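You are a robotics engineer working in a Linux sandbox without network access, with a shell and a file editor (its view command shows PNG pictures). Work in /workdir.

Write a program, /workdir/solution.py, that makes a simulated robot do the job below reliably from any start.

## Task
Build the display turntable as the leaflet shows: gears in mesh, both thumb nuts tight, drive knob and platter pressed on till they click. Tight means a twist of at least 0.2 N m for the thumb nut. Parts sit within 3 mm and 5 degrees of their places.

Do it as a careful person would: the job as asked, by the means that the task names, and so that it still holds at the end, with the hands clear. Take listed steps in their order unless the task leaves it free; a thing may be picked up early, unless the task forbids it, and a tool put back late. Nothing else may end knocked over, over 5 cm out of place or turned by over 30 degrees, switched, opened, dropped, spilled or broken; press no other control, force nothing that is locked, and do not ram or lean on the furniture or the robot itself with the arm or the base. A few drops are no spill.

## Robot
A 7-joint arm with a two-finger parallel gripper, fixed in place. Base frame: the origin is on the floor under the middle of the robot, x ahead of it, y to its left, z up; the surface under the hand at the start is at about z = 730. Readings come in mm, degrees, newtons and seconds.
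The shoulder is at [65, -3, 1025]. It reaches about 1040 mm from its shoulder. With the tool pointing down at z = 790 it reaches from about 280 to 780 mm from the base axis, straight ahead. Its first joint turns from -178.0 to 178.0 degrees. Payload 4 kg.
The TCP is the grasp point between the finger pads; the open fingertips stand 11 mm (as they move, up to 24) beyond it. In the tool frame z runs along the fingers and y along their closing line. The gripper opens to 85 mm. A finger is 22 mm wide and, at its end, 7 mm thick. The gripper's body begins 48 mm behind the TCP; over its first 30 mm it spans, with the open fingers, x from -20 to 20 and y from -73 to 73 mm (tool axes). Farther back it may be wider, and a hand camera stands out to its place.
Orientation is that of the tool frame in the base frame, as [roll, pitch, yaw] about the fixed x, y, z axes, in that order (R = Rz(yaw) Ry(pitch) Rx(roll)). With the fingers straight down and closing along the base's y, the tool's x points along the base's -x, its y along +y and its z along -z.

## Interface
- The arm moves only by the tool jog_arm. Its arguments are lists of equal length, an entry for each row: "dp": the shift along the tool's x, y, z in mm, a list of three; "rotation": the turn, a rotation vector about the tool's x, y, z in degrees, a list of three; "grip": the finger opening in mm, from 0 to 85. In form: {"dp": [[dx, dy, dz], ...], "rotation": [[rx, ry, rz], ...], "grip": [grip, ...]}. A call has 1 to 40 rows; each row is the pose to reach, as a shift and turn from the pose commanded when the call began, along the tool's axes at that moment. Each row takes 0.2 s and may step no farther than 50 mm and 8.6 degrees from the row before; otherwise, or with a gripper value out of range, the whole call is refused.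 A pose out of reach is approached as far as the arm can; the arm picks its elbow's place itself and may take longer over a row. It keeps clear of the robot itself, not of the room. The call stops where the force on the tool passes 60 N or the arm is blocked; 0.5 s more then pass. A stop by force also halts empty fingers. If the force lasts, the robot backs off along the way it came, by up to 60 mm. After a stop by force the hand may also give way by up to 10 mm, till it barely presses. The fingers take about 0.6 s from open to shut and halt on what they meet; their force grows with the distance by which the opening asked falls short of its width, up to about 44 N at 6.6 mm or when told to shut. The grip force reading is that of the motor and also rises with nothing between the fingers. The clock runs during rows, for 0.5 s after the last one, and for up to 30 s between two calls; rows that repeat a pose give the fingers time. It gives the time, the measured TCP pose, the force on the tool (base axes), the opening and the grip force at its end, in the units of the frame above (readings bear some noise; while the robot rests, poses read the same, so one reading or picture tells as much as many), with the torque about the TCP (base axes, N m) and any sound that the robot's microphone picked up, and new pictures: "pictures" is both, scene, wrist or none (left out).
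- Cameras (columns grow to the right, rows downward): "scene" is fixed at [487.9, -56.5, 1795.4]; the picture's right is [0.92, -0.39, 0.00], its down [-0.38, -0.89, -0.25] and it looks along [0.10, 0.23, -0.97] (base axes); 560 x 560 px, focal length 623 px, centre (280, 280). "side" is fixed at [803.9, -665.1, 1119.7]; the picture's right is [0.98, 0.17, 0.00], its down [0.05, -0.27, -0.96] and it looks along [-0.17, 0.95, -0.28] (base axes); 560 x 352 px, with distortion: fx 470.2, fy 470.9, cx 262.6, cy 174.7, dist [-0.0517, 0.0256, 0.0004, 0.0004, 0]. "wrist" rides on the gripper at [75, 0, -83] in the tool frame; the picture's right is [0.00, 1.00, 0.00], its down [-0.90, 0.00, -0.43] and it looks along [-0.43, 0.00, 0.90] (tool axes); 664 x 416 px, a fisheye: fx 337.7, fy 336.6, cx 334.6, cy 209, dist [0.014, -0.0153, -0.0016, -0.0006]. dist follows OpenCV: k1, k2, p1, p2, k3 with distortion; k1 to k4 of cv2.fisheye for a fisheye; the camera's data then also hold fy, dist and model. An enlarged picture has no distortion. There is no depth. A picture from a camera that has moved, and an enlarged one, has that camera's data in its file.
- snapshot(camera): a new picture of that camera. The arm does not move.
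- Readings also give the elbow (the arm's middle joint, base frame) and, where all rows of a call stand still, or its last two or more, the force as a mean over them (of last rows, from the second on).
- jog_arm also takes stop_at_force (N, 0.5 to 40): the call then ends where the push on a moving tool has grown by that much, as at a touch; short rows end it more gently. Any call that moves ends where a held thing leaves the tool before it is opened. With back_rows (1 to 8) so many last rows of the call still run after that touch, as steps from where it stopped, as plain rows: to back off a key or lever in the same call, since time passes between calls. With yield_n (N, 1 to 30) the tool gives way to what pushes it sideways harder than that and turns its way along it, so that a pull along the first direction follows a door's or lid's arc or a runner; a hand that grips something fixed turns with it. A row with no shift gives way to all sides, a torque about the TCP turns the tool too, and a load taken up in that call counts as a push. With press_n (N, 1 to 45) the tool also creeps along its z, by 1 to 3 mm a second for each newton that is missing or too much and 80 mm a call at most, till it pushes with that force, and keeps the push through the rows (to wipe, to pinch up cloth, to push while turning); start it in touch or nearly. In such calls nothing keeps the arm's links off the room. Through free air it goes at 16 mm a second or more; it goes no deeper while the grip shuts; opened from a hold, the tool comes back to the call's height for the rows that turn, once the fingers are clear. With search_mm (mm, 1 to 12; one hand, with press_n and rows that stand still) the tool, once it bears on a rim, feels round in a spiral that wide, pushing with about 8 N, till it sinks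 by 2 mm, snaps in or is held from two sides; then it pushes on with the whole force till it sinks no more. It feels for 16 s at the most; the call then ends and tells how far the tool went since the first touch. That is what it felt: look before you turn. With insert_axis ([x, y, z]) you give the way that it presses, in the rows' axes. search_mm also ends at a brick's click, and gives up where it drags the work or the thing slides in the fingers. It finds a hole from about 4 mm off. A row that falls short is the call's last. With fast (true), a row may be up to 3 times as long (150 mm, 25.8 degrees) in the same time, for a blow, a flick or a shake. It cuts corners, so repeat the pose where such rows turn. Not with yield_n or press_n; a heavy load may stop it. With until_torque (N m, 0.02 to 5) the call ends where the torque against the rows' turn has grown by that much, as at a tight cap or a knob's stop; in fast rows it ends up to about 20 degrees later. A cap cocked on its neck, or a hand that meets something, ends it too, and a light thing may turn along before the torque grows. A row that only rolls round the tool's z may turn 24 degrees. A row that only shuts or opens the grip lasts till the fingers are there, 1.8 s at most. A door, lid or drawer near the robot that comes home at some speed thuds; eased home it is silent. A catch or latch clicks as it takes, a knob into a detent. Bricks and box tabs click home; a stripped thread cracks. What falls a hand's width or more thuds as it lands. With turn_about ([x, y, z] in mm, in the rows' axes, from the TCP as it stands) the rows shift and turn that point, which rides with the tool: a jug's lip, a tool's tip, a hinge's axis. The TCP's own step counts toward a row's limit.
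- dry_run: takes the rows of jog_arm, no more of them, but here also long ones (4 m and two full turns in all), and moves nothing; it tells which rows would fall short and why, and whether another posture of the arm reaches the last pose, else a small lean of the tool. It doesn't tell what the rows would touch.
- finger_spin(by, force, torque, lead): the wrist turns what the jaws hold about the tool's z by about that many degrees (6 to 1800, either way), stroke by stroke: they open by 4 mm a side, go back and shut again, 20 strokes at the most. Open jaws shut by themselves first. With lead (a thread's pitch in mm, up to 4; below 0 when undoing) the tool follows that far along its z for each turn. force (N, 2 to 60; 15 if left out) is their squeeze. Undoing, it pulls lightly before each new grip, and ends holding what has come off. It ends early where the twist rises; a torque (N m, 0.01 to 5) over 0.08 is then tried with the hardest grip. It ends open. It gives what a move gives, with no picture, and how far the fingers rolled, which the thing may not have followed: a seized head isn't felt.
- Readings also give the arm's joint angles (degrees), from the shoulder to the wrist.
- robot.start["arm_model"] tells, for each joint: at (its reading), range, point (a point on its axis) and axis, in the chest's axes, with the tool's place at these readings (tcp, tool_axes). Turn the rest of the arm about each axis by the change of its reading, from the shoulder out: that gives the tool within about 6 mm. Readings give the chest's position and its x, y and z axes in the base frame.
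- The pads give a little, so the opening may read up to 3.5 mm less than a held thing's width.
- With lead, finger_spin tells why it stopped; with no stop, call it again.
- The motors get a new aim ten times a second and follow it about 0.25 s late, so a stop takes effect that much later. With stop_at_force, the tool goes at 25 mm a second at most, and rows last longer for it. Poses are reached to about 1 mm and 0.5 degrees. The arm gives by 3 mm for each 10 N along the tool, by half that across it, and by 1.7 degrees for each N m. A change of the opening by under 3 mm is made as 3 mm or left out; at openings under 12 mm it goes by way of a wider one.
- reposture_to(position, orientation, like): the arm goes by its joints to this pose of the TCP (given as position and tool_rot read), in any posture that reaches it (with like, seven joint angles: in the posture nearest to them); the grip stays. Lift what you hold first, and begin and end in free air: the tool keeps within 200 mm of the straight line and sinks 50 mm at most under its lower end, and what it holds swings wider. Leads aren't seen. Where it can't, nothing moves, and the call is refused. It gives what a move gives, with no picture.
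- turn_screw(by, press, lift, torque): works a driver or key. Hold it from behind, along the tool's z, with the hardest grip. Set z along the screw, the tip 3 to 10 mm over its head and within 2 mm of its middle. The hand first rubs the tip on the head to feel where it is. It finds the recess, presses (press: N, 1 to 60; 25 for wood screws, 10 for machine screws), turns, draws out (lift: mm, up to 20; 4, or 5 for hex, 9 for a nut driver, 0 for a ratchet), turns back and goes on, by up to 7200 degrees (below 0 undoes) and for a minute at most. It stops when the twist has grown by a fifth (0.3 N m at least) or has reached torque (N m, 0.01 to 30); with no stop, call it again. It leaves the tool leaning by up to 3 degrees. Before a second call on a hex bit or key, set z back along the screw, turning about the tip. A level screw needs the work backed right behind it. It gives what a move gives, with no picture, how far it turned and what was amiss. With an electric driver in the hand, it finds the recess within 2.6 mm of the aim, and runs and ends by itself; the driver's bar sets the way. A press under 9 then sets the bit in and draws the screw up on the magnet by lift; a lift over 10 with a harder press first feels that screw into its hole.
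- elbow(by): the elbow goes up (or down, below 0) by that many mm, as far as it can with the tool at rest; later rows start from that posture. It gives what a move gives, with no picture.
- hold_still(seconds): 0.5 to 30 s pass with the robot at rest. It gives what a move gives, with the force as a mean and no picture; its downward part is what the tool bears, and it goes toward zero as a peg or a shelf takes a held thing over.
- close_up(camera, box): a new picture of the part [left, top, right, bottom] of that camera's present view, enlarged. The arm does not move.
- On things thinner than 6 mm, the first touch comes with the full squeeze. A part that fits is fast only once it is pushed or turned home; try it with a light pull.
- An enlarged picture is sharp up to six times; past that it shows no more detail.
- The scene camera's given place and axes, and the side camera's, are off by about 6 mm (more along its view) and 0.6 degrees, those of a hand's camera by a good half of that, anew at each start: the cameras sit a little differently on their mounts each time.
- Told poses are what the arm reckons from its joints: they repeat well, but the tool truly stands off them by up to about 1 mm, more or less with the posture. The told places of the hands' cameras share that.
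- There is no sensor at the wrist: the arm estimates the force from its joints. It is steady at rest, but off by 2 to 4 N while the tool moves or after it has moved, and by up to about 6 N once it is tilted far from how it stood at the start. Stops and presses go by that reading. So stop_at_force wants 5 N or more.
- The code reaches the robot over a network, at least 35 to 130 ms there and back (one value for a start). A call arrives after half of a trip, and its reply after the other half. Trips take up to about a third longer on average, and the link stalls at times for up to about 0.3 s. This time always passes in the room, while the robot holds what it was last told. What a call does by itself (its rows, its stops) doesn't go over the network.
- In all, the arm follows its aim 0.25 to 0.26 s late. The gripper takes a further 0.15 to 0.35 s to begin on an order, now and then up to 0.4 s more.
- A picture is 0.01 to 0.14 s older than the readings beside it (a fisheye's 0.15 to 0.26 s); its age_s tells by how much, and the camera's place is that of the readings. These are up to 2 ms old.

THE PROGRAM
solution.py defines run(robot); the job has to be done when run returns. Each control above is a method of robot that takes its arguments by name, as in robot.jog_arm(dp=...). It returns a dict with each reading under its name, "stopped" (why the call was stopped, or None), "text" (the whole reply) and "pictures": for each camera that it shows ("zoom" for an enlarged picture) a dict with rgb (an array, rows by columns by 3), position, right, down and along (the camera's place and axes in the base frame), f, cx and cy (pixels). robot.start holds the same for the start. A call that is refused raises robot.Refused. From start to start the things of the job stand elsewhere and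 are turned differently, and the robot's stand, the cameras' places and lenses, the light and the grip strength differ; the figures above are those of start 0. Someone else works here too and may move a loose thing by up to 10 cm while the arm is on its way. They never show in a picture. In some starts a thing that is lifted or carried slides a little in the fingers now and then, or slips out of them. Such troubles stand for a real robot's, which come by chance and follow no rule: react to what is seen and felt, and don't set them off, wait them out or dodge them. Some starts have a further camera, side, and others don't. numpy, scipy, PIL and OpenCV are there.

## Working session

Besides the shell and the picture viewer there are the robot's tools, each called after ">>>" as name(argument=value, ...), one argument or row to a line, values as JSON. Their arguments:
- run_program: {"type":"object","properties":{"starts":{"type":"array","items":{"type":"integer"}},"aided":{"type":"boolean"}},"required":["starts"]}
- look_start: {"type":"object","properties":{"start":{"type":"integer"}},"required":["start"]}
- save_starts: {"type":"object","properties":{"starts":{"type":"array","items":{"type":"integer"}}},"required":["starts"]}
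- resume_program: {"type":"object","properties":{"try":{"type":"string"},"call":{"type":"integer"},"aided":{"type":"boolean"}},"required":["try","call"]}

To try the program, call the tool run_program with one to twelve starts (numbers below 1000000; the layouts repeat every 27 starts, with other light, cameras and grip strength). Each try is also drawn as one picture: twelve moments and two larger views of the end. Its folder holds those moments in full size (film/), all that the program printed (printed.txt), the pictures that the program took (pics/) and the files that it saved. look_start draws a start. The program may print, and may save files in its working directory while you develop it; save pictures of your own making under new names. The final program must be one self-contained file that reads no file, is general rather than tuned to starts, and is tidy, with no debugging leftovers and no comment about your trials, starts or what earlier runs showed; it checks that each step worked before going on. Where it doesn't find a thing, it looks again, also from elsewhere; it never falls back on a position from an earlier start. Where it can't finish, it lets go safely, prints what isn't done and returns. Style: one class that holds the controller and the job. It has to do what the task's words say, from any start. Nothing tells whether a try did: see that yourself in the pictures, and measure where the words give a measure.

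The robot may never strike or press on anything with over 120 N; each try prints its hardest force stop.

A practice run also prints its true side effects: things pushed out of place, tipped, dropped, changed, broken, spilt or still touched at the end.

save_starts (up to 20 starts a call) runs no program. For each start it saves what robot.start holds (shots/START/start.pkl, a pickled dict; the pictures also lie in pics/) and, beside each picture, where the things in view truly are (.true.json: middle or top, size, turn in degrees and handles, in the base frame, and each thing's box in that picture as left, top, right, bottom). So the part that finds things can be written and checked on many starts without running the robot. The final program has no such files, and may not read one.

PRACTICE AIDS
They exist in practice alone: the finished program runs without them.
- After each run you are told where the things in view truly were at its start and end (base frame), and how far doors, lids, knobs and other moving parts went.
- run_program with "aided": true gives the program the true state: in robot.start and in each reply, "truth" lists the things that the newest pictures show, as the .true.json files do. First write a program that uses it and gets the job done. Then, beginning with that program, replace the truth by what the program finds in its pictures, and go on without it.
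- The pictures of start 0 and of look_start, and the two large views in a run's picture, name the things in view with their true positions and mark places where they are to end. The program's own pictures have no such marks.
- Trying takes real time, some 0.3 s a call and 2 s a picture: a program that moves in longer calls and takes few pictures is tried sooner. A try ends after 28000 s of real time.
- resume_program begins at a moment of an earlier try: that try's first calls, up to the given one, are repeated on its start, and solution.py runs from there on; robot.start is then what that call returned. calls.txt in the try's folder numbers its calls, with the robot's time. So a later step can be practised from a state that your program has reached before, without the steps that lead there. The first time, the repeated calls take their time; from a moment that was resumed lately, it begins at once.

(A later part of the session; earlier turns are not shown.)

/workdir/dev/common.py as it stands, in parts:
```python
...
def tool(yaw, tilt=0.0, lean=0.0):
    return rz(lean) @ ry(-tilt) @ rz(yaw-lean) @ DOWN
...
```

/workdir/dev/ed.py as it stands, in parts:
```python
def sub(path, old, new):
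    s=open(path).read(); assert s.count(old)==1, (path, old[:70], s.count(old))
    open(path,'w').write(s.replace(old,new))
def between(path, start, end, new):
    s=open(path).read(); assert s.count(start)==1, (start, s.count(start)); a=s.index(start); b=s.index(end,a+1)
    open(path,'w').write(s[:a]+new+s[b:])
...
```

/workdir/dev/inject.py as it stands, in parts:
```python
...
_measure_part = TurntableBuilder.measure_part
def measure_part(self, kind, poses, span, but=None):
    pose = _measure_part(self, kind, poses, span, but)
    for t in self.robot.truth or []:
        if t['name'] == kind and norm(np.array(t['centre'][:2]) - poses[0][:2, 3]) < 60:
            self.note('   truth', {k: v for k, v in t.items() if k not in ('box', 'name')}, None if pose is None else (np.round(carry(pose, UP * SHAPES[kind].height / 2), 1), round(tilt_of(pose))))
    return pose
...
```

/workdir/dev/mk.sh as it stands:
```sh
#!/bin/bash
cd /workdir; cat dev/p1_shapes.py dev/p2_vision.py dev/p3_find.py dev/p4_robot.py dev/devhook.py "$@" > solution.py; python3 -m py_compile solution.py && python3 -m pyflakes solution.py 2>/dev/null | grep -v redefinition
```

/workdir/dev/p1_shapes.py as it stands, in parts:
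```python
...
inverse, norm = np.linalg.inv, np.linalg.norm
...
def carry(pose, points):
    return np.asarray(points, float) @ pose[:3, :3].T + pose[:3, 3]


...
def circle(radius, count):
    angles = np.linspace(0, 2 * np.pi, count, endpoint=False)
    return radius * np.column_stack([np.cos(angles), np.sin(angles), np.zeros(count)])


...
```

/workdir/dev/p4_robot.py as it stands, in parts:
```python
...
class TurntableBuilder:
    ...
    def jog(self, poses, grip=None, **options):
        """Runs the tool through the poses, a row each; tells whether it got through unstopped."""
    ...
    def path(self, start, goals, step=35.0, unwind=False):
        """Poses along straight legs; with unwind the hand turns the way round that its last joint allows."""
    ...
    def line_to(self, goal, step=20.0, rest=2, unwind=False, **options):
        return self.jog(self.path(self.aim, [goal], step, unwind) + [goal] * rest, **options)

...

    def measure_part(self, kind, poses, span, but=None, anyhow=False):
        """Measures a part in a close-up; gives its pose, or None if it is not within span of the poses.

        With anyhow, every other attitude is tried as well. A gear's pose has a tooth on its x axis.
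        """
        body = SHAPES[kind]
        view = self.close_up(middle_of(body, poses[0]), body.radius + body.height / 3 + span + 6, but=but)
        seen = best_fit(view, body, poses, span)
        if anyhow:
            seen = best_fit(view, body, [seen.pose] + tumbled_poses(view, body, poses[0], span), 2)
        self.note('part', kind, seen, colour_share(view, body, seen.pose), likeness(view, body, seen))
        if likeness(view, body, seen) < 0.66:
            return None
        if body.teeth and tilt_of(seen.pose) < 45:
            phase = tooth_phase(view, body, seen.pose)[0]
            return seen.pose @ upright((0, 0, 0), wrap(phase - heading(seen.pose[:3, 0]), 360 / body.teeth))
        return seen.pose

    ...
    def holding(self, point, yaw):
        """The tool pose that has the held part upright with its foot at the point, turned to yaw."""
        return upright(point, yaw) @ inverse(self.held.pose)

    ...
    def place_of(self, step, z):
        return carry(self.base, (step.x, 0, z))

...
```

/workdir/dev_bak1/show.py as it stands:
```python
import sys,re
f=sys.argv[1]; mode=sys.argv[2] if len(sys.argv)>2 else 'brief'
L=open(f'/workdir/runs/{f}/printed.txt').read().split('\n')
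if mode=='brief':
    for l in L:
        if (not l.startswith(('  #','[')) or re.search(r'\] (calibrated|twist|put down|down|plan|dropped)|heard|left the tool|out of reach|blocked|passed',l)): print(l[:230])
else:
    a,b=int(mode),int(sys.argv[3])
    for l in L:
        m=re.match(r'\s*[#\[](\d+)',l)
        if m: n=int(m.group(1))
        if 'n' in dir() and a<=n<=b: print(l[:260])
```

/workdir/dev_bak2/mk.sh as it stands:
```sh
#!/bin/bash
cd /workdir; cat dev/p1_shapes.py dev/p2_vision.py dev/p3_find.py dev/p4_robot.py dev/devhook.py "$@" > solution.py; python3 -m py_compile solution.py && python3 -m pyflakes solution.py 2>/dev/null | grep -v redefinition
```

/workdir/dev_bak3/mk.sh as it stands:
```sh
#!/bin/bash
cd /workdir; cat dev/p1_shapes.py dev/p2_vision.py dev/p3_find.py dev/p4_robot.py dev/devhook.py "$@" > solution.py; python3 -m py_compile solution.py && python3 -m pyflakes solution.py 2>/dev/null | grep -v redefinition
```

```bash
cd /workdir; sed -n 440,870p dev/p4_robot.py
```

```text
        self.forget(thing)
        self.lost_at[thing.kind] = thing.pose[:3, 3]

    def survey(self, places, views, dropped=None):
        """Looks at one place after another till no part is missing, or none of the dropped kind."""
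        for distance, turn in views:
            for place in sorted(places, key=lambda place: norm(place - self.tool[:3, 3])):
                kinds = [kind for kind in SHAPES if self.missing(kind)]
                if not kinds or dropped and dropped not in kinds:
                    return
                if self.go_and_face(place, distance, self.bearing(place) + turn):
                    self.look_around(place, 220, kinds, dropped)

    def mat_places(self):
        return [carry(self.mat, (x, y, 0)) for x, y in SURVEY_PLACES]

    def search(self, kind):
        """Looks for a missing part from several sides: where it went missing, then all over the mat."""
        if kind in self.lost_at:
            self.survey([np.r_[self.lost_at.pop(kind)[:2], self.mat[2, 3]]], SURVEY_VIEWS, kind)
        self.survey(self.mat_places() + [self.base[:3, 3]], SURVEY_VIEWS, kind)

    # ------------------------------------------------------------ picking up and putting down

    def grasp_pose(self, body, option):
        """The tool, so turned, placed where its pads cover the most of the grip; None if they cannot."""
        width, *ends = option.grip
        tip, middle = finger_reach(width), carry(option.pose, UP * np.mean(ends))
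        axis = option.pose[:3, 2] @ option.tool[:3, :3]
        offsets = np.array(list(product(np.arange(-14.0, 14.5), [0], tip + np.arange(-20, 6, 0.25))))
        origins = middle - carry(option.tool, offsets)
        corners = carry(option.tool, list(product((-11, 11), (-width / 2 - 15, width / 2 + 15), (tip, tip - 35))))
        free = origins[:, 2] + corners[:, 2].min() > max(self.mat[2, 3], lowest(body, option.pose)) + 1.5
        ledges = [(radius, z) for _, radius, *zs in body.drums if radius > width / 2 + 0.5 for z in zs]
        for radius, z in ledges + ([] if option.slant else [(width, ends[0])]):
            chord = np.linspace(-1, 1, 11) * np.sqrt(radius ** 2 - width ** 2 / 4)
            points = offsets[:, None] + axis * (z - np.mean(ends)) + np.outer(chord, np.cross((0, 1, 0), axis))
            free &= ~((np.abs(points[..., 0]) < 12.7) & (points[..., 2] < tip + 1.7)).any(axis=1)
        band = offsets[:, None] + np.outer(np.linspace(*ends, 25) - np.mean(ends), axis)
        cover = ((np.abs(band[..., 0]) < 10) & (band[..., 2] < tip - 2 * abs(axis[0]))).mean(axis=1) * free
        best = np.argmax(cover - 0.002 * norm(offsets - (0, 0, tip - 10), axis=1))
        return shifted(option.tool, origins[best]) if cover[best] * np.ptp(ends) > 4 else None

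    def grasp_options(self, thing, keep):
        """The ways to close the fingers square to the part's axis, at any slant to it; the handiest first."""
        body, bearing, options = SHAPES[thing.kind], self.bearing(thing.pose[:3, 3]), []
        angles = np.array([(0, 0), (180, 0)] if body.lines else list(product(
            range(0, 360, 15), [slant for slant in range(-176, 181, 4) if abs(slant) != 4])))
        for pose in [thing.pose] + [flipped(body, thing.pose)] * (thing.kind == 'spacer'):
            axis = pose[:3, 2]
            closing = pose[:3, 1] if body.lines else unit(np.cross(axis, level(bearing) if abs(axis[2]) > 0.9 else UP))
            turns = (Rotation.from_matrix(np.column_stack([np.cross(closing, axis), closing, axis]))
                     * Rotation.from_euler('ZY', angles * (1, -1), degrees=True))
            tools = turns.as_matrix() * (1, -1, -1)
            yaws = 2 * np.degrees(np.arctan2(*turns.as_quat()[:, 2:].T))
            rises, slants = np.degrees(np.arcsin(np.clip(tools[:, 2], -1, 1))), angles[:, 1]
            costs = ((np.abs(slants) + np.abs(rises[:, 1])) / 6 + 4 * (slants != 0) + 3 * (rises[:, 0] < -10)
                     + np.abs(wrap(yaws - bearing)) / 60)
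            if keep is not None:
                costs += np.degrees(Rotation.from_matrix(keep.tool[:3, :3].T @ tools).magnitude()) / 15
            spans = norm(middle_of(body, pose) - tools[..., 2] * self.hand_length - self.shoulder, axis=1)
            for i in np.flatnonzero((rises[:, 2] < -10) & (rises[:, 0] > -47) & (spans < self.arm_length + 25)):
                tool = np.eye(4)
                tool[:3, :3] = tools[i]
                options += [SimpleNamespace(cost=costs[i] + 5 * rank, pose=pose, tool=tool, slant=slants[i], grip=grip)
                            for rank, grip in enumerate(body.grips)]
        return sorted(options, key=lambda option: option.cost)

    def plan_grasp(self, thing, keep=None):
        """The best free grasp, near the one to keep; along the part's axis if there is room. None if there is none."""
        body, best = SHAPES[thing.kind], None
        for option in self.grasp_options(thing, keep):
            if best is not None and option.cost > best.cost:
                break
            grasp, lean = self.grasp_pose(body, option), norm(yaw_and_lean(option.tool)[1])
            if grasp is None:
                continue
            near = shifted(grasp, 32 * (UP if tilt_of(option.pose) < 25 else -grasp[:3, 2]))
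            above = shifted(grasp, UP * (80 - lean / 3) - grasp[:3, 2] * lean * 0.7)
            for spare in (16, 9) if self.reachable(grasp) and self.reachable(above) else ():
                opening = option.grip[0] + spare
                gap = self.clearance([grasp, near, above], opening, but=thing)
                cost = option.cost + 0.3 * max(0, 16 - gap) + 2 * max(0, 6 - gap) + (16 - spare) / 5
                if gap > 1.5 and (best is None or cost < best.cost):
                    best = SimpleNamespace(**{**vars(option), 'cost': cost}, grasp=grasp, near=near, above=above,
                                           opening=opening, gap=gap)
        return best

    def choose(self, kind):
        """The part to take next and its grasp: one of the kind, or else a neighbour that is in its way."""
        if self.missing(kind):
            self.search(kind)
        things = sorted((thing for thing in self.loose if thing.kind == kind),
                        key=lambda thing: norm(thing.pose[:3, 3] - self.shoulder))
        if not things:
            raise LookupError(f'the {kind} is not to be found')

        def gap_to(other):
            return distance_to(SHAPES[other.kind], other.pose, carry(things[0].pose, SHAPES[kind].hull)).min()

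        for thing in things + sorted((each for each in self.loose if each.kind != kind and gap_to(each) < 40), key=gap_to):
            plan = self.plan_grasp(thing)
            if plan is not None:
                return thing, plan
        self.lose(things[0])
        raise RuntimeError(f'there is no free grasp on the {kind}')

    def approach(self, thing, plan):
        """Takes the hand over the part and looks at it and its neighbours anew; gives the grasp, if there is one."""
        self.note('plan', thing.kind, thing.pose, plan.grasp, plan.slant, plan.gap, plan.opening)
        self.travel(plan.above, plan.opening)
        poses = [thing.pose] + resting_poses(SHAPES[thing.kind], thing.pose, self.mat)
        pose = self.measure_part(thing.kind, poses, 12, thing)
        if pose is None:
            self.lose(thing)
        else:
            thing.pose = pose
        self.look_around(thing.pose[:3, 3], 130,
                         [kind for kind in SHAPES if any(step.kind == kind for step in STEPS[len(self.done):])])
        return self.plan_grasp(thing, plan) if any(other is thing for other in self.loose) else None

    def pick(self, thing, plan):
        """Picks up the part; from the base it pulls no harder than a loose part needs."""
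        kind, width = thing.kind, plan.grip[0]
        if norm(rotation_of(inverse(self.aim) @ plan.above)) > 8:
            self.travel(plan.above)
        self.line_to(plan.near, rest=0, grip=plan.opening)
        if not self.feel_to(plan.grasp, 4):
            if norm((self.tool - plan.grasp)[:3, 3]) > 3:
                raise RuntimeError(f'the fingers have met something at the {kind}')
            self.line_to(shifted(self.aim, UP))
        self.set_grip(0)
        if not -4.5 < self.reply['opening'] - width < 2.5:
            self.set_grip(plan.opening)
            raise RuntimeError(f'the fingers have not closed on the {kind}')
        self.held = SimpleNamespace(kind=kind, width=width, pose=inverse(self.tool) @ plan.pose)
        self.held.pose = shifted(self.held.pose, -carry(self.held.pose, UP * np.mean(plan.grip[1:])) * (0, 1, 0))
        self.forget(thing)
        start, lifted = self.aim, shifted(self.aim, UP * 25)
        guard = {'stop_at_force': 9} if lowest(SHAPES[kind], plan.pose) > self.mat[2, 3] + 8 else {}
        if not self.jog(self.path(start, [lifted], 8) + self.path(lifted, [plan.above]) + [plan.above] * 2, **guard):
            self.line_to(start, 5)
            self.let_go()
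            raise RuntimeError(f'the {kind} is stuck')
        self.measure_held()

    def holding(self, point, yaw):
        """The tool pose that has the held part upright with its foot at the point, turned to yaw."""
        return upright(point, yaw) @ inverse(self.held.pose)

    def part_yaw(self, hand_yaw):
        """The yaw of the held part, upright, when the hand's camera is towards hand_yaw."""
        return hand_yaw - yaw_and_lean(inverse(self.held.pose))[0]

    def let_go(self, spare=9.0):
        """Takes the load off the held part, opens the fingers and rises clear of it."""
        width, self.lost_at[self.held.kind] = self.held.width, self.tool[:3, 3]
        self.line_to(self.tool, rest=1)
        self.held = None
        self.set_grip(width + spare)
        self.line_to(self.aloft(shifted(self.aim, UP * 30)), 15, rest=0)

    def lowered(self, yaw, tilt):
        """The tool pose, with that yaw and lean, at which the held part touches down about the origin."""
        tool = hand_pose((0, 0, 0), yaw, lean_towards(yaw, tilt))
        hull = carry(tool @ self.held.pose, SHAPES[self.held.kind].hull)
        return shifted(tool, -np.r_[hull[:, :2].mean(axis=0), hull[:, 2].min()])

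    def plan_put_down(self):
        """The tool pose that sets the held part on a free place of the mat where it is easy to take anew.

        The part stands there if the hand can lean so far that it rights itself; else it lies on its side.
        """
        body, standing, opening = SHAPES[self.held.kind], lean_to_stand(self.held.pose), self.held.width + 16
        balls = np.array([ball for ball in hand_balls(opening) if ball[3] > 8])
        for off in (*np.arange(0, body.rights_from, 7), *body.topples[:1]):
            tilt = standing - np.sign(standing) * off
            if (carry(self.lowered(0, tilt), balls[:, :3])[:, 2] - balls[:, 3]).min() > 4.5:
                break
        lying, best = off > body.rights_from, None
        margin = (body.radius, body.width) if body.lines else body.radius + 20
        places = level_grid(self.mat, MAT_HALF - margin, 25.0).reshape(-1, 3)
        costs = np.abs(norm(places - self.shoulder, axis=1) - 690) / 30 + norm(places - self.tool[:3, 3], axis=1) / 60
        for place, cost in zip(places[np.argsort(costs)], np.sort(costs)):
            bearing = self.bearing(place)
            for yaw in heading(self.mat[:3, 0]) + np.array([0, 180]) if body.lines else bearing + np.arange(-150, 151, 30):
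                worth = -cost - abs(wrap(yaw - bearing)) / 45
                if best is not None and worth + 25 < best[0]:
                    continue
                goal = shifted(self.lowered(yaw, tilt), place)
                toward = heading(-(goal @ self.held.pose)[:3, 2]) if lying else yaw if body.lines else bearing
                again = hand_pose(place + UP * 35, toward, lean_towards(toward, 50 * lying))
                if all(map(self.reachable, (goal, shifted(goal, UP * 80), again, shifted(again, UP * 90)))):
                    gap = min(self.clearance([goal], opening, ground=False),
                              self.clearance([again], body.width + 16, cargo=False, ground=False))
                    if gap > 4 and (best is None or worth + min(gap, 25) > best[0]):
                        best = worth + min(gap, 25), goal
        if best is None:
            raise RuntimeError(f'there is no free place for the {self.held.kind}')
        return best[1]

    def put_down(self):
        goal, kind, body = self.plan_put_down(), self.held.kind, SHAPES[self.held.kind]
        self.travel(shifted(goal, UP * 30))
        self.feel_to(shifted(goal, -UP * 2), 2)
        pose = self.tool @ self.held.pose
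        self.note('put down', pose)
        if tilt_of(pose) < body.rights_from + 5:
            pose = upright((*pose[:2, 3], self.mat[2, 3]), heading(pose[:3, 0]))
        self.let_go(16)
        self.loose.append(SimpleNamespace(kind=kind, pose=pose))

    def fetch(self, kind):
        """Ends with a part of the kind square in the fingers; one that had to be taken otherwise is taken anew."""
        for _ in range(8):
            if self.held is not None:
                self.put_down()
            thing, plan = self.choose(kind)
            plan = self.approach(thing, plan)
            if plan is not None:
                self.pick(thing, plan)
                if (thing.kind == kind and self.held.width == SHAPES[kind].width
                        and tilt_of(frame(rotation=(180, 0, 0)) @ self.held.pose) < 6):
                    return
        raise RuntimeError(f'the {kind} does not come to sit square in the fingers')

    # ------------------------------------------------------------ building

    def place_of(self, step, z):
        return carry(self.base, (step.x, 0, z))

    def stand_off(self, step, yaw):
        """The tool pose short of the step's place from which the camera sees that place past the held part."""
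        body = SHAPES[step.kind]
        over = self.holding(self.place_of(step, max(FLY_HEIGHT, step.mouth + 20)), yaw)
        back = level(self.facing()) * 55 if body.lines else level(yaw_and_lean(over)[0]) * max(55, body.radius + 20)
        return shifted(over, -back)

    def plan_insertion(self, step):
        """The yaw of the held part at which the hand has the most room to set it on and let it go."""
        body = SHAPES[step.kind]
        if body.lines:
            return heading(self.base[:3, 0])
        best = None
        for turn in range(-105, 106, 15):
            yaw = self.part_yaw(self.facing() + turn)
            poses = [self.holding(self.place_of(step, z), yaw) for z in (step.seat, step.mouth + 20)]
            poses.append(self.stand_off(step, yaw))
            if all(self.reachable(pose, 3) for pose in poses):
                merit = min(self.clearance(poses, body.width + 9, cargo=False), 6) - abs(turn) / 40
                if best is None or merit > best[0]:
                    best = merit, yaw
        if best is None:
            raise RuntimeError(f'the place of the {step.kind} is out of reach')
        return best[1]

    def meshing_yaw(self, step, view, yaw):
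        """The yaw nearest to the given one at which the held gear's teeth fall between its neighbour's."""
        teeth = SHAPES[step.kind].teeth
        if not teeth or not self.fitted:
            return yaw
        mate, line = self.fitted[-1], heading(self.base[:3, 0])
        phase, clarity = tooth_phase(view, SHAPES[mate.kind], upright(self.place_of(mate, mate.seat)))
        self.note('mate', phase, clarity)
        meshed = line + 180 / teeth - (phase - line - 180) * SHAPES[mate.kind].teeth / teeth
        return yaw + wrap(meshed - yaw, 360 / teeth) if clarity > 0.3 else yaw

    def set_on(self, step):
        """Lowers the held part onto its pin, post or shaft till it rests there."""
        body, yaw = SHAPES[step.kind], self.plan_insertion(step)
        self.travel(self.stand_off(step, yaw))
        self.measure_held()
        view = self.measure_base(step)
        yaw = heading(self.base[:3, 0]) if body.lines else self.meshing_yaw(step, view, yaw)
        self.line_to(self.holding(self.place_of(step, max(FLY_HEIGHT - 8, step.mouth + 12)), yaw), rest=0)
        self.line_to(self.holding(self.place_of(step, step.mouth + 6), yaw), 10, rest=3)
        self.measure_held()
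        self.note('hover', inverse(self.base) @ self.tool @ self.held.pose)
        self.clicked = False
        z, aside, wobble, jams = step.mouth + 6, np.zeros(3), 0.0, 0
        for nudge in (*circle(1.3, 4), *circle(2.4, 6)):
            self.line_to(self.holding(self.place_of(step, z) + aside, yaw))
            heights = np.r_[np.arange(z, step.rest - 2.5, -0.7 if jams else -1.5)[1:], [step.rest - 2.5] * 3]
            self.jog([self.holding(self.place_of(step, height) + aside + level(70 * row) * wobble, yaw)
                      for row, height in enumerate(heights)], stop_at_force=13 if jams else 9)
            z = carry(inverse(self.base) @ self.tool, self.held.pose[:3, 3])[2]
            self.note('down', inverse(self.base) @ self.tool @ self.held.pose)
            if z < step.rest + 1.8:
                return
            if z > step.mouth - 3:
                aside = nudge
            elif jams == 4:
                break
            else:
                jams, wobble = jams + 1, 0.9
                yaw += 110 / body.teeth if body.teeth else 0
            z += 3
        raise RuntimeError(f'the {step.kind} does not go on')

    def press_home(self, step):
        """Presses the held part straight down till it clicks."""
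        start, idle = self.tool.copy(), self.reply['force'][2]
        for _ in range(20):
            if self.clicked or self.reply['force'][2] - idle > MOST_PUSH - 5:
                break
            drift = (self.tool - start)[:3, 3] * (1, 1, 0)
            self.line_to(shifted(self.aim, -drift - UP * 2.5), 1.5)
        self.line_to(shifted(start, UP * (self.tool - start)[2, 3]), 5)
        if not self.clicked:
            raise RuntimeError(f'the {step.kind} has not clicked')

    def height_in_place(self, step):
        """Looks at the part's place, if need be from more sides; gives the height of its foot if it sits there.

        A part that lies there amiss is noted as a loose part.
        """
        others, place, amiss = [other for other in self.fitted if other is not step], self.place_of(step, step.seat), []
        self.loose = [thing for thing in self.loose if thing.kind != step.kind or norm((thing.pose[:3, 3] - place)[:2]) > 9]
        heights = sorted({step.seat, step.rest, (step.seat + step.rest) / 2, step.seat + 7, step.mouth})
        for turn in (0, 60):
            self.fitted = others + [step]
            try:
                if not turn or not self.go_and_face(place, 200, self.facing() + turn):
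                    self.travel(self.aloft(hand_pose(self.place_of(step, 70) - level(self.facing()) * 45, self.facing())))
            finally:
                self.fitted = others
            pose = self.measure_part(step.kind, [self.base @ frame((step.x, 0, z)) for z in heights], 3)
            if pose is not None:
                x, y, z = carry(inverse(self.base), pose[:3, 3])
                if (np.hypot(x - step.x, y) < 2.5 and z < step.rest + 2.5 and tilt_of(pose) < 10
                        and (self.clicked or step.kind not in PUSH_FITS)):
                    self.fitted.append(step)
                    return z
                amiss = [SimpleNamespace(kind=step.kind, pose=pose)]
        self.loose += amiss
        return None

    def twist_on_nut(self):
        """Grips the nut and turns it on a little; gives the twist that this takes."""
        opening = self.grip
        self.set_grip(0)
        before = self.reply['torque'][2]
        self.jog([self.aim @ upright((0, 0, 0), turn) for turn in (1, 2, 3, 4, 4)])
        during = self.reply['torque'][2]
        self.set_grip(opening)
        return during - (before + self.reply['torque'][2]) / 2

    def tighten(self, step, height):
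        """Spins the nut down its post from that height till it is tight."""
        width = SHAPES[step.kind].width

        def around_nut(yaw, lift=0.0):
            return hand_pose(self.place_of(step, max(height, step.seat) + 3.3 + finger_reach(width) + lift), yaw)

        self.travel(around_nut(self.facing(), 25), width + 10)
        if not self.feel_to(around_nut(self.facing()), 4):
            raise RuntimeError('the fingers have met something at the thumb nut')
        for _ in range(7):
            reply = self.read(self.robot.finger_spin(by=1800, torque=NUT_TWIST, lead=0.8 * THREAD_PITCH))
            self.aim, self.grip = self.tool.copy(), reply['opening']
            height -= reply['fingers rolled'] / 360 * THREAD_PITCH
            if reply['stopped'] or height < step.seat:
                twist = self.twist_on_nut()
                self.note('twist', twist, height)
                if twist > LEAST_NUT_TWIST:
                    return
            self.line_to(around_nut(yaw_and_lean(self.aim)[0]))
        raise RuntimeError('the thumb nut does not get tight')

    def carry_out(self, step):
        """Gets the step's part onto its place and fastens it there."""
        self.clicked = False
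        for attempt in range(ATTEMPTS):
            try:
                height = self.height_in_place(step) if attempt and self.held is None else None
                if height is None:
                    self.fetch(step.kind)
                    self.set_on(step)
                    if step.kind in PUSH_FITS:
                        self.press_home(step)
                    self.let_go()
                    height = self.height_in_place(step)
                if height is not None and step.kind == 'thumb nut':
                    self.tighten(step, height)
                    self.line_to(self.aloft(self.aim), 15, rest=0)
                    height = self.height_in_place(step)
                if height is None or height > step.seat + 2.5:
                    raise RuntimeError(f'the {step.kind} does not sit in its place')
                self.lost_at.pop(step.kind, None)
                self.done.append(step)
                return
            except RuntimeError as trouble:
                print(f'{trouble}; trying again')
                self.note('TROUBLE', trouble)
                self.line_to(self.aloft(self.aim), 10)
        raise RuntimeError(f'giving up on the {step.kind}')

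    def withdraw(self):
        """Puts down what the hand still holds and takes the hand clear of everything."""
        if self.held is not None:
            self.put_down()
        if self.base is not None:
            self.line_to(self.aloft(self.aim), 15, rest=0)
            self.travel(hand_pose(carry(self.mat, (0, -170, 200)), self.bearing(self.mat[:3, 3])))

    def assemble(self):
        self.get_bearings()
        self.measure_leaflet()
        self.survey(self.mat_places(), SURVEY_VIEWS[:1])
        for step in STEPS:
            self.carry_out(step)

    def build(self):
        for stage in (self.assemble, self.withdraw):
            try:
                stage()
            except (RuntimeError, LookupError, self.robot.Refused) as trouble:
                print(f'Stopped: {trouble}.')
        undone = [step.kind for step in STEPS[len(self.done):]]
        print('Not done: ' + ', '.join(undone) if undone else 'The turntable is built.')


def run(robot):
    TurntableBuilder(robot).build()
```

```bash
cd /workdir; cat dev/e9.py; cat dev/inject.py; cat dev/ed.py; cat dev/show.py; cat dev/post.py; ls runs | tail -20
```

```text
def run(robot):
    robot.start.setdefault('arm_model', __import__('pickle').load(open('/workdir/shots/19/start.pkl','rb'))['arm_model'])
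    b=TurntableBuilder(_Spy(robot))
    b.lenses=__import__('pickle').load(open('/workdir/shots/19/start.pkl','rb'))['pictures']
    b.base=upright((555.90,427.07,732.69),-34.28); b.grip=0.0
    b.held=SimpleNamespace(kind='bridge bar',width=32,pose=frame((0.22,0.24,25.68),(180,0,0))@upright((0,0,0),0.25))
    step=STEPS[5]; yaw=-34.28
    def where(tag): print(tag,_fmt(inverse(b.base)@b.tool@b.held.pose),np.round(np.array(b.reply['force'])@b.base[:3,:3],1),np.round(np.array(b.reply['torque'])@b.base[:3,:3],2),b.reply['stopped'])
    where('start')
    b.aim=b.holding(b.place_of(step,32.5),yaw)
    b.corrections['wrist']=frame((0.70,5.65,3.45),(0.01,0.09,-0.45)); b.mat=b.base; b.fitted=STEPS[:5]
    def height(): return carry(inverse(b.base)@b.tool,b.held.pose[:3,3])[2]
    for name in ('yaw','wide','search','release'):
      res=[]
      for k,(dx,dy,dyaw) in enumerate([(-0.6,0,-0.2),(0.5,0.5,0.3),(-0.5,0.5,-0.3),(0,1,0),(0,0,0.4)]):
        off=b.base[:3,:3]@(dx,dy,0)
        at=lambda z,a=np.zeros(3),t=0: b.holding(b.place_of(step,z)+off+a,yaw+dyaw+t)
        b.line_to(at(48),3); b.measure_held(); b.line_to(at(48),3)
        down=lambda z: b.jog([at(h) for h in np.r_[np.arange(z,32.5,-1.5)[1:],[32.5]*3]],stop_at_force=9)
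        down(48); zs=[height()]
        for rep in range(3):
            z=height()
            if z<36.8: break
            b.line_to(at(z+1.5))
            if name=='yaw':
                b.jog([at(z+1.5-min(3.5,0.5*i),level(45*i)*min(2.0,0.5+0.06*i),0.7*np.sin(np.radians(73*i))) for i in range(36)]+[at(z-2)]*2); down(z-2)
            if name=='wide':
                b.jog([at(z+1.5-min(3.0,0.5*i),level(40*i)*min(3.5,0.8+0.1*i)) for i in range(36)]+[at(z-1.5)]*2); down(z-1.5)
            if name=='search':
                b.jog([b.aim]*3,press_n=9,search_mm=3); b.aim=b.tool.copy(); print('   ',b.reply['text'][-200:].replace('\n',' | '))
            if name=='release':
                b.line_to(at(z)); held=b.held; b.held=None; b.set_grip(40); b.jog([b.aim]*3)
                view=b.close_up(carry(b.tool,(35,0,30)),85); view.screens=[(hand_shape(40),b.tool)]
                seen=best_fit(view,SHAPES['bridge bar'],[b.base@frame((0,0,h)) for h in (35,37,39.5,42,44)],2)
                h=carry(inverse(b.base),seen.pose[:3,3])[2]; b.line_to(at(h)); b.held=held; b.set_grip(0)
            zs.append(height())
        res.append(' '.join(f'{z:.1f}' for z in zs))
      print(name,res)

_set_on = TurntableBuilder.set_on
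_dropped = []
DROP = range(11)
SHARE = (0.1, 0.6)
LEAN = (0, 60)
def set_on(self, step):
    i = [s is step for s in STEPS].index(True)
    rng = np.random.default_rng(int(abs(self.base[0, 3]) * 0) + int(self.robot.start['joint angles'][0] * 10) % 1000 * 20 + i)
    if i in DROP and i not in _dropped:
        _dropped.append(i)
        here = self.aim[:3, 3]
        for _ in range(50):
            at = here + (self.place_of(step, 100) - here) * rng.uniform(*SHARE)
            yaw = self.bearing(at) + rng.uniform(-40, 40)
            lean = rng.uniform(*LEAN) * (step.kind not in ('bridge bar', 'platter'))
            if step.kind == 'bridge bar': yaw = yaw_and_lean(self.aim)[0]
            tool = self.aloft(hand_pose((*at[:2], 760), yaw, lean_towards(yaw, lean)))
            if self.reachable(tool) and self.clearance([tool], 85) > 5:
                self.travel(tool)
                self.note('dropped', step.kind, self.tool @ self.held.pose, lean)
                self.set_grip(SHAPES[step.kind].width + 25)
                self.set_grip(0)
    _set_on(self, step)
TurntableBuilder.set_on = set_on
_measure_part = TurntableBuilder.measure_part
def measure_part(self, kind, poses, span, but=None):
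    pose = _measure_part(self, kind, poses, span, but)
    for t in self.robot.truth or []:
        if t['name'] == kind and norm(np.array(t['centre'][:2]) - poses[0][:2, 3]) < 60:
            self.note('   truth', {k: v for k, v in t.items() if k not in ('box', 'name')}, None if pose is None else (np.round(carry(pose, UP * SHAPES[kind].height / 2), 1), round(tilt_of(pose))))
    return pose
TurntableBuilder.measure_part = measure_part
def sub(path, old, new):
    s=open(path).read(); assert s.count(old)==1, (path, old[:70], s.count(old))
    open(path,'w').write(s.replace(old,new))
def between(path, start, end, new):
    s=open(path).read(); assert s.count(start)==1, (start, s.count(start)); a=s.index(start); b=s.index(end,a+1)
    open(path,'w').write(s[:a]+new+s[b:])
p1,p2,p3,p4=['/workdir/dev/'+f for f in ('p1_shapes.py','p2_vision.py','p3_find.py','p4_robot.py')]
import sys,re
f=sys.argv[1]; mode=sys.argv[2] if len(sys.argv)>2 else 'brief'
L=open(f'/workdir/runs/{f}/log.txt').read().split('\n')
if mode=='brief':
    for l in L:
        if (not l.startswith(('  #','[')) or re.search(r'\] (TROUBLE|calibrated|twist|put down|down|plan|dropped)|heard|left the tool|out of reach|blocked|passed',l)): print(l[:230])
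else:
    a,b=int(mode),int(sys.argv[3])
    for l in L:
        m=re.match(r'\s*[#\[](\d+)',l)
        if m: n=int(m.group(1))
        if 'n' in dir() and a<=n<=b: print(l[:260])
import re,sys,glob,numpy as np
for f in sorted(sum([glob.glob(f'/workdir/runs/{p}*/log.txt') for p in sys.argv[1:]],[])):
    L=open(f).read()
    Q=np.array([[int(x) for x in m.split(',')] for m in re.findall(r' q\[([^\]]*)\]',L)])
    bar=re.search(r'plan bridge bar.*?(plan thumb nut|\Z)',L,re.S)
    downs=re.findall(r'down \(\S+ \S+ (\S+)',bar.group(0)) if bar else []
    print(f.split('/')[-2],'q2max',Q[:,1].max(),'q3',np.abs(Q[:,2]).max(),'q4min',Q[:,3].min(),'q5',np.abs(Q[:,4]).max(),'q6',Q[:,5].min(),Q[:,5].max(),'q7',np.abs(Q[:,6]).max(),'bar',' '.join(d[:4] for d in downs),'twist',re.findall(r'twist (\S+) ',re.sub('the twist','',L)))
016_start9
017_start10
017_start11
017_start12
017_start13
017_start8
017_start9
018_start14
018_start15
018_start16
018_start17
018_start18
018_start19
019_start11
019_start17
019_start18
019_start19
020_start19
021_start19
022_start19
```

```bash
cd /workdir; cat runs/022_start19/printed.txt | cut -c1-330; grep -n "search_mm" runs/022_start19/log.txt | cut -c1-330
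```

```text
start (-0.18 0.43 39.23 | yaw 0.13 tip -0.40 -0.40) [-1.7 -2.7  8.3] [-0.15 -0.43 -0.26] None
yaw ['44.1 44.1 44.1 44.2', '43.9 35.1', '43.8 43.5 43.5 43.5', '44.0 43.9 43.9 43.9', '38.6 36.3']
wide ['44.0 34.9', '43.8 34.6', '44.1 35.0', '43.3 35.0', '38.9 35.5']
    .0, 0.0, 1024.8] | chest axes: [[1.0, 0.0001, 0.0], [-0.0001, 1.0, 0.0], [0.0, 0.0, 1.0]] | stopped in row 3: it sank and bears again, or is held from two sides; the commanded pose is now the measured one
    on: [-0.0, 0.0, 1024.8] | chest axes: [[1.0, 0.0, 0.0], [0.0, 1.0, 0.0], [0.0, 0.0, 1.0]] | stopped in row 3: it sank and bears again, or is held from two sides; the commanded pose is now the measured one
    on: [-0.0, 0.0, 1024.8] | chest axes: [[1.0, 0.0, 0.0], [0.0, 1.0, 0.0], [0.0, 0.0, 1.0]] | stopped in row 3: it sank and bears again, or is held from two sides; the commanded pose is now the measured one
    on: [-0.0, 0.0, 1024.8] | chest axes: [[1.0, 0.0, 0.0], [0.0, 1.0, 0.0], [0.0, 0.0, 1.0]] | stopped in row 3: it sank and bears again, or is held from two sides; the commanded pose is now the measured one
search ['34.0', '44.5 34.7', '44.4 34.9', '44.3 35.2', '43.7 34.8']
Traceback (most recent call last):
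  File "solution.py", line 1600, in run
    h=carry(inverse(b.base),seen.pose[:3,3])[2]; b.line_to(at(h)); b.held=held; b.set_grip(0)
                                                           ~~^^^
  File "solution.py", line 1582, in <lambda>
    at=lambda z,a=np.zeros(3),t=0: b.holding(b.place_of(step,z)+off+a,yaw+dyaw+t)
                                   ~~~~~~~~~^^^^^^^^^^^^^^^^^^^^^^^^^^^^^^^^^^^^^
  File "solution.py", line 1259, in holding
    return upright(point, yaw) @ inverse(self.held.pose)
                                         ^^^^^^^^^^^^^^
AttributeError: 'NoneType' object has no attribute 'pose'
98:  #98 jog_arm dp=3 grip=0.00 press_n=9 search_mm=3 -> [558.5, 426.6, 791.9] F[-2.5, -0.5, 0.8] Tz-0.12 w32.0 q[39, 64, 6, 47, -14, 74, -66] t573.5 ['the tool went since the first touch: [0.6, 0.1, -4.9]', 'stopped in row 3: it sank and bears again, or is held from two sides; ']
104:  #104 jog_arm dp=3 grip=0.00 press_n=9 search_mm=3 -> [557.8, 425.7, 791.4] F[-1.5, 0.2, 0.4] Tz-0.21 w32.0 q[39, 63, 6, 49, -15, 72, -65] t586.2 ['the tool went since the first touch: [-0.8, -0.7, -7.6]', 'stopped in row 3: it sank and bears again, or is held from two sides; ']
110:  #110 jog_arm dp=3 grip=0.00 press_n=9 search_mm=3 -> [558.1, 425.4, 791.5] F[-1.3, 0.8, 1.2] Tz0.0 w32.0 q[38, 63, 6, 49, -15, 72, -65] t598.6 ['the tool went since the first touch: [-1.3, -1.0, -9.0]', 'stopped in row 3: it sank and bears again, or is held from two sides; ']
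116:  #116 jog_arm dp=3 grip=0.00 press_n=9 search_mm=3 -> [558.2, 425.8, 791.4] F[-2.1, 1.4, 1.2] Tz-0.12 w32.0 q[38, 63, 6, 48, -15, 72, -65] t610.3 ['the tool went since the first touch: [-0.1, -0.3, -9.0]', 'stopped in row 3: it sank and bears again, or is held from two sides; ']
```

```bash
cd /workdir; cp -r dev dev_bak4; cat > /tmp/e.py <<'EOF'
import sys; sys.path.insert(0,'/workdir/dev')
from ed import *
between(p4, "        z, aside, wobble, jams = step.mouth + 6", "        raise RuntimeError(f'the {step.kind} does not go on')", '''        z, aside, jams = step.mouth + 6, np.zeros(3), 0
        for nudge in (*circle(1.3, 4), *circle(2.4, 6)):
            heights = np.r_[np.arange(z, step.rest - 2.5, -1.5), [step.rest - 2.5] * 3]
            poses = [self.holding(self.place_of(step, height) + aside, yaw) for height in heights]
            self.line_to(poses[0])
            self.jog(poses[1:], stop_at_force=9)
            self.note('down', inverse(self.base) @ self.tool @ self.held.pose)
            if step.rest + 1.8 <= self.height_of_held() < step.mouth - 3:
                self.jog([self.aim] * 3, press_n=9, search_mm=3)
                self.aim, jams = self.tool.copy(), jams + 1
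                yaw += 110 / body.teeth if body.teeth else 0
                self.note('down searched', inverse(self.base) @ self.tool @ self.held.pose)
            else:
                aside = nudge
            if self.height_of_held() < step.rest + 1.8:
                return
            if jams == 5:
                break
            z = self.height_of_held() + 3
''')
sub(p4, '''    def set_on(self, step):
        """Lowers the held part onto its pin, post or shaft till it rests there."""
''', '''    def height_of_held(self):
        return carry(inverse(self.base) @ self.tool, self.held.pose[:3, 3])[2]

    def set_on(self, step):
        """Lowers the held part onto its pin, post or shaft till it rests there.

        Stopped at the mouth, it is tried a little aside; caught on the way down, it is stirred and a gear is turned.
        """
''')
sub('/workdir/dev/inject.py', '''def measure_part(self, kind, poses, span, but=None):
    pose = _measure_part(self, kind, poses, span, but)''', '''def measure_part(self, kind, poses, span, but=None, anyhow=False):
    pose = _measure_part(self, kind, poses, span, but, anyhow)''')
EOF
python3 /tmp/e.py; sed -i 's/^DROP = .*/DROP = (3, 6, 10)/' dev/inject.py; dev/mk.sh dev/inject.py
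```

```text
(no output)
```

>>> run_program(
  starts=[1,3,5],
  aided=true,
)

```text
start 1: the program ran to its end; ended at 3914 s after 539 calls; force stops 0; side effects: none; picture: runs/023_start1/film.png
truly, at the start (base frame, mm): turntable base middle [529.0, 418.0, 760.0], turned 134.0 degrees; red gear middle [208.0, 521.0, 754.0], turned 60.0 degrees; yellow gear middle [364.0, 698.0, 742.0], turned -113.0 degrees; white gear middle [366.0, 547.0, 754.0], turned 24.0 degrees; bridge bar middle [434.0, 352.0, 736.0], turned -40.0 degrees; spacer middle [304.0, 465.0, 743.0], turned -72.0 degrees; spacer middle [286.0, 564.0, 743.0], turned -30.0 degrees; model mount middle [665.0, 308.0, 765.0], turned 40.0 degrees; thumb nut middle [737.0, 294.0, 738.0], turned 176.0 degrees; thumb nut middle [537.0, 234.0, 738.0], turned 47.0 degrees; drive knob middle [619.0, 78.0, 742.0], turned -156.0 degrees; platter middle [630.0, 205.0, 743.0], turned -47.0 degrees; yellow lead middle [121.0, 694.0, 732.0]
truly, at the end (base frame, mm): turntable base middle [529.0, 418.0, 760.0], turned 134.0 degrees; red gear middle [568.0, 377.0, 768.0], turned -59.0 degrees; yellow gear middle [544.0, 403.0, 756.0], turned -139.0 degrees; white gear middle [509.0, 439.0, 768.0], turned 8.0 degrees; bridge bar middle [529.0, 418.0, 771.0], turned 133.0 degrees; spacer middle [458.0, 493.0, 755.0], turned 112.0 degrees; spacer middle [600.0, 344.0, 755.0], turned -115.0 degrees; model mount middle [665.0, 308.0, 765.0], turned 40.0 degrees; thumb nut middle [737.0, 294.0, 738.0], turned 176.0 degrees; thumb nut middle [599.0, 344.0, 782.0], turned -168.0 degrees; drive knob middle [619.0, 78.0, 742.0], turned -156.0 degrees; platter middle [630.0, 205.0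, 743.0], turned -47.0 degrees; leaflet middle [632.0, 554.0, 865.0], turned -45.0 degrees
the spacer has slipped out of the fingers; trying again
the thumb nut has slipped out of the fingers; trying again
the thumb nut does not get tight; trying again
the thumb nut does not get tight; trying again
the thumb nut does not get tight; trying again
the thumb nut does not get tight; trying again
the thumb nut does not get tight; trying again
the thumb nut does not get tight; trying again
Stopped: giving up on the thumb nut.
Not done: thumb nut, thumb nut, drive knob, platter, model mount

start 3: the program ran to its end; ended at 1033 s after 265 calls; force stops 0; side effects: none; picture: runs/023_start3/film.png
truly, at the start (base frame, mm): turntable base middle [595.0, 405.0, 760.0], turned -36.0 degrees; red gear middle [485.0, 664.0, 754.0], turned 180.0 degrees; yellow gear middle [345.0, 473.0, 742.0], turned 42.0 degrees; white gear middle [424.0, 333.0, 754.0], turned 64.0 degrees; bridge bar middle [527.0, 332.0, 736.0], turned -45.0 degrees; spacer middle [423.0, 487.0, 743.0], turned -68.0 degrees; spacer middle [378.0, 422.0, 743.0], turned -131.0 degrees; model mount middle [875.0, 305.0, 765.0], turned 152.0 degrees; thumb nut middle [559.0, 224.0, 738.0], turned 163.0 degrees; thumb nut middle [659.0, 231.0, 738.0], turned 45.0 degrees; drive knob middle [612.0, 171.0, 742.0], turned -83.0 degrees; platter middle [815.0, 205.0, 743.0], turned -137.0 degrees
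truly, at the end (base frame, mm): turntable base middle [595.0, 405.0, 760.0], turned -36.0 degrees; red gear middle [485.0, 664.0, 754.0], turned 180.0 degrees; yellow gear middle [476.0, 436.0, 754.0], turned 144.0 degrees; white gear middle [619.0, 388.0, 768.0], turned 75.0 degrees; bridge bar middle [527.0, 332.0, 736.0], turned -45.0 degrees; spacer middle [423.0, 487.0, 743.0], turned -68.0 degrees; spacer middle [378.0, 422.0, 743.0], turned -131.0 degrees; model mount middle [875.0, 305.0, 765.0], turned 152.0 degrees; thumb nut middle [559.0, 224.0, 738.0], turned 163.0 degrees; thumb nut middle [659.0, 231.0, 738.0], turned 45.0 degrees; drive knob middle [612.0, 171.0, 742.0], turned -83.0 degrees; platter middle [815.0, 205.0, 743.0], turned -137.0 degrees; leaflet middle [726.0, 529.0, 865.0], turned -44.0 degrees
the yellow gear has slipped out of the fingers; trying again
Stopped: the yellow gear is not to be found.
Not done: yellow gear, red gear, spacer, spacer, bridge bar, thumb nut, thumb nut, drive knob, platter, model mount

start 5: the program ran to its end; ended at 4067 s after 1104 calls; force stops 0; side effects: none; picture: runs/023_start5/film.png
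truly, at the start (base frame, mm): turntable base middle [522.0, 347.0, 760.0], turned -40.0 degrees; red gear middle [409.0, 575.0, 754.0], turned -14.0 degrees; yellow gear middle [296.0, 299.0, 742.0], turned 69.0 degrees; white gear middle [234.0, 423.0, 754.0], turned 162.0 degrees; bridge bar middle [445.0, 276.0, 736.0], turned -41.0 degrees; spacer middle [392.0, 460.0, 743.0], turned -150.0 degrees; spacer middle [343.0, 594.0, 743.0], turned 103.0 degrees; model mount middle [895.0, 285.0, 765.0], turned 57.0 degrees; thumb nut middle [594.0, 180.0, 738.0], turned -132.0 degrees; thumb nut middle [792.0, 81.0, 738.0], turned -41.0 degrees; drive knob middle [419.0, 199.0, 742.0], turned 44.0 degrees; platter middle [647.0, 70.0, 743.0], turned -50.0 degrees
truly, at the end (base frame, mm): turntable base middle [522.0, 347.0, 760.0], turned -41.0 degrees; red gear middle [479.0, 384.0, 768.0], turned -97.0 degrees; yellow gear middle [506.0, 361.0, 756.0], turned 125.0 degrees; white gear middle [544.0, 328.0, 768.0], turned 143.0 degrees; bridge bar middle [522.0, 347.0, 771.0], turned -41.0 degrees; spacer middle [444.0, 414.0, 755.0], turned -153.0 degrees; spacer middle [601.0, 280.0, 755.0], turned 87.0 degrees; model mount middle [732.0, 201.0, 744.0], turned 89.0 degrees; thumb nut middle [444.0, 414.0, 782.0], turned -145.0 degrees; thumb nut middle [600.0, 280.0, 782.0], turned 1.0 degrees; drive knob middle [479.0, 384.0, 788.0], turned 19.0 degrees; platter middle [544.0, 328.0, 789.0], turned -8.0 degrees; leaflet middle [665.0, 449.0, 865.0], turned -46.0 degrees
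the spacer has slipped out of the fingers; trying again
the thumb nut has slipped out of the fingers; trying again
the thumb nut has slipped out of the fingers; trying again
the model mount has slipped out of the fingers; trying again
the model mount does not come to sit square in the fingers; trying again
the model mount does not come to sit square in the fingers; trying again
the model mount does not come to sit square in the fingers; trying again
the model mount does not come to sit square in the fingers; trying again
the model mount does not come to sit square in the fingers; trying again
the model mount does not come to sit square in the fingers; trying again
Stopped: giving up on the model mount.
Not done: model mount
```

```bash
cd /workdir; python3 dev/show.py 023_start1 | grep -n -E "twist|TROUBLE|dropped|put down" | cut -c1-200 | head -50; grep -n "finger_spin" runs/023_start1/log.txt | head -12 | cut -c1-420
```

```text
6:[72] put down (358.77 562.88 732.14 | yaw -49.99 tip 0.17 -0.09)
12:[126] dropped spacer (413.13 433.28 815.98 | yaw -15.60 tip -0.00 -26.01) 27.08
13:[128] TROUBLE the spacer has slipped out of the fingers
16:[182] put down (372.76 547.15 738.40 | yaw -117.29 tip 17.49 -10.32)
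25:[258] dropped thumb nut (567.66 286.47 816.84 | yaw -17.56 tip -15.85 -23.23) 29.66
27:[260] TROUBLE the thumb nut has slipped out of the fingers
33:[305] twist -0.03 36.68
34:[310] twist -0.06 33.59
35:[315] twist -0.08 30.47
36:[320] twist 0.04 27.34
37:[325] twist 0.01 24.25
38:[330] twist 0.06 21.13
39:[335] twist 0.02 18.04
40:[336] TROUBLE the thumb nut does not get tight
41:[345] twist -0.11 36.14
42:[350] twist 0.08 33.05
43:[355] twist -0.05 29.92
44:[360] twist -0.04 26.80
45:[365] twist 0.05 23.71
46:[370] twist 0.03 21.21
47:[375] twist 0.04 18.12
48:[376] TROUBLE the thumb nut does not get tight
49:[385] twist 0.03 36.31
50:[390] twist -0.08 33.21
51:[395] twist 0.01 30.09
52:[400] twist 0.07 26.96
53:[405] twist -0.01 23.87
54:[410] twist -0.02 20.75
55:[415] twist -0.04 17.66
56:[416] TROUBLE the thumb nut does not get tight
57:[425] twist -0.00 36.40
58:[430] twist -0.06 33.31
59:[435] twist -0.07 30.81
60:[440] twist 0.01 28.31
61:[445] twist -0.05 25.22
62:[450] twist 0.02 22.09
63:[455] twist -0.04 19.00
64:[456] TROUBLE the thumb nut does not get tight
65:[465] twist 0.00 36.40
66:[470] twist 0.07 33.31
67:[475] twist -0.02 30.18
68:[480] twist -0.09 27.06
69:[485] twist 0.02 23.97
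70:[490] twist -0.01 20.84
71:[495] twist 0.01 18.38
72:[496] TROUBLE the thumb nut does not get tight
73:[505] twist 0.00 36.47
74:[510] twist -0.03 33.38
75:[515] twist -0.04 30.25
76:[520] twist 0.01 27.13
368:  #302 finger_spin by=1800 torque=0.40 lead=1.00 -> [598.7, 342.8, 803.8] F[-0.3, 0.1, 0.5] Tz0.26 w35.8 q[47, 60, 34, 60, -31, 67, -162] t725.6 ['fingers rolled: 910.0']
374:  #307 finger_spin by=1800 torque=0.40 lead=1.00 -> [599.6, 342.8, 804.1] F[-0.4, -0.5, -0.1] Tz0.18 w35.8 q[45, 60, 32, 59, -29, 68, -157] t803.3 ['fingers rolled: 890.0']
380:  #312 finger_spin by=1800 torque=0.40 lead=1.00 -> [600.2, 343.8, 803.9] F[-0.1, 0.0, 0.2] Tz0.17 w35.8 q[45, 60, 32, 59, -30, 68, -161] t881.2 ['fingers rolled: 900.0']
386:  #317 finger_spin by=1800 torque=0.40 lead=1.00 -> [600.7, 343.6, 805.7] F[0.2, -0.2, 1.1] Tz0.15 w35.8 q[45, 60, 33, 59, -31, 68, -165] t959.5 ['fingers rolled: 900.0']
392:  #322 finger_spin by=1800 torque=0.40 lead=1.00 -> [599.9, 343.1, 803.5] F[0.9, -0.3, 1.3] Tz0.15 w35.8 q[46, 60, 32, 59, -30, 68, -160] t1038.0 ['fingers rolled: 890.0']
398:  #327 finger_spin by=1800 torque=0.40 lead=1.00 -> [599.2, 344.0, 804.2] F[0.4, -0.6, 1.5] Tz0.03 w35.8 q[46, 60, 33, 60, -31, 68, -163] t1116.2 ['fingers rolled: 900.0']
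404:  #332 finger_spin by=1800 torque=0.40 lead=1.00 -> [600.2, 343.5, 804.7] F[-0.1, -1.0, 1.1] Tz0.15 w35.8 q[45, 60, 32, 58, -29, 69, -159] t1194.2 ['fingers rolled: 890.0']
417:  #342 finger_spin by=1800 torque=0.40 lead=1.00 -> [600.2, 343.6, 805.1] F[1.1, -1.3, 0.1] Tz0.08 w37.1 q[46, 60, 33, 59, -30, 68, -162] t1276.4 ['fingers rolled: 910.0']
423:  #347 finger_spin by=1800 torque=0.40 lead=1.00 -> [598.5, 343.7, 804.1] F[0.4, -1.1, 1.3] Tz0.1 w35.8 q[46, 60, 32, 59, -29, 68, -158] t1354.1 ['fingers rolled: 890.0']
429:  #352 finger_spin by=1800 torque=0.40 lead=1.00 -> [599.5, 343.1, 804.3] F[0.3, -0.4, 0.9] Tz0.05 w35.8 q[46, 60, 32, 60, -30, 67, -161] t1431.8 ['fingers rolled: 900.0']
435:  #357 finger_spin by=1800 torque=0.40 lead=1.00 -> [598.3, 342.9, 804.3] F[0.2, -1.2, -0.1] Tz0.2 w35.8 q[46, 60, 33, 60, -31, 68, -165] t1509.8 ['fingers rolled: 900.0']
441:  #362 finger_spin by=1800 torque=0.40 lead=1.00 -> [600.3, 343.1, 804.9] F[1.1, -1.2, 1.6] Tz0.02 w35.8 q[45, 60, 32, 58, -30, 69, -161] t1587.9 ['fingers rolled: 890.0']
```

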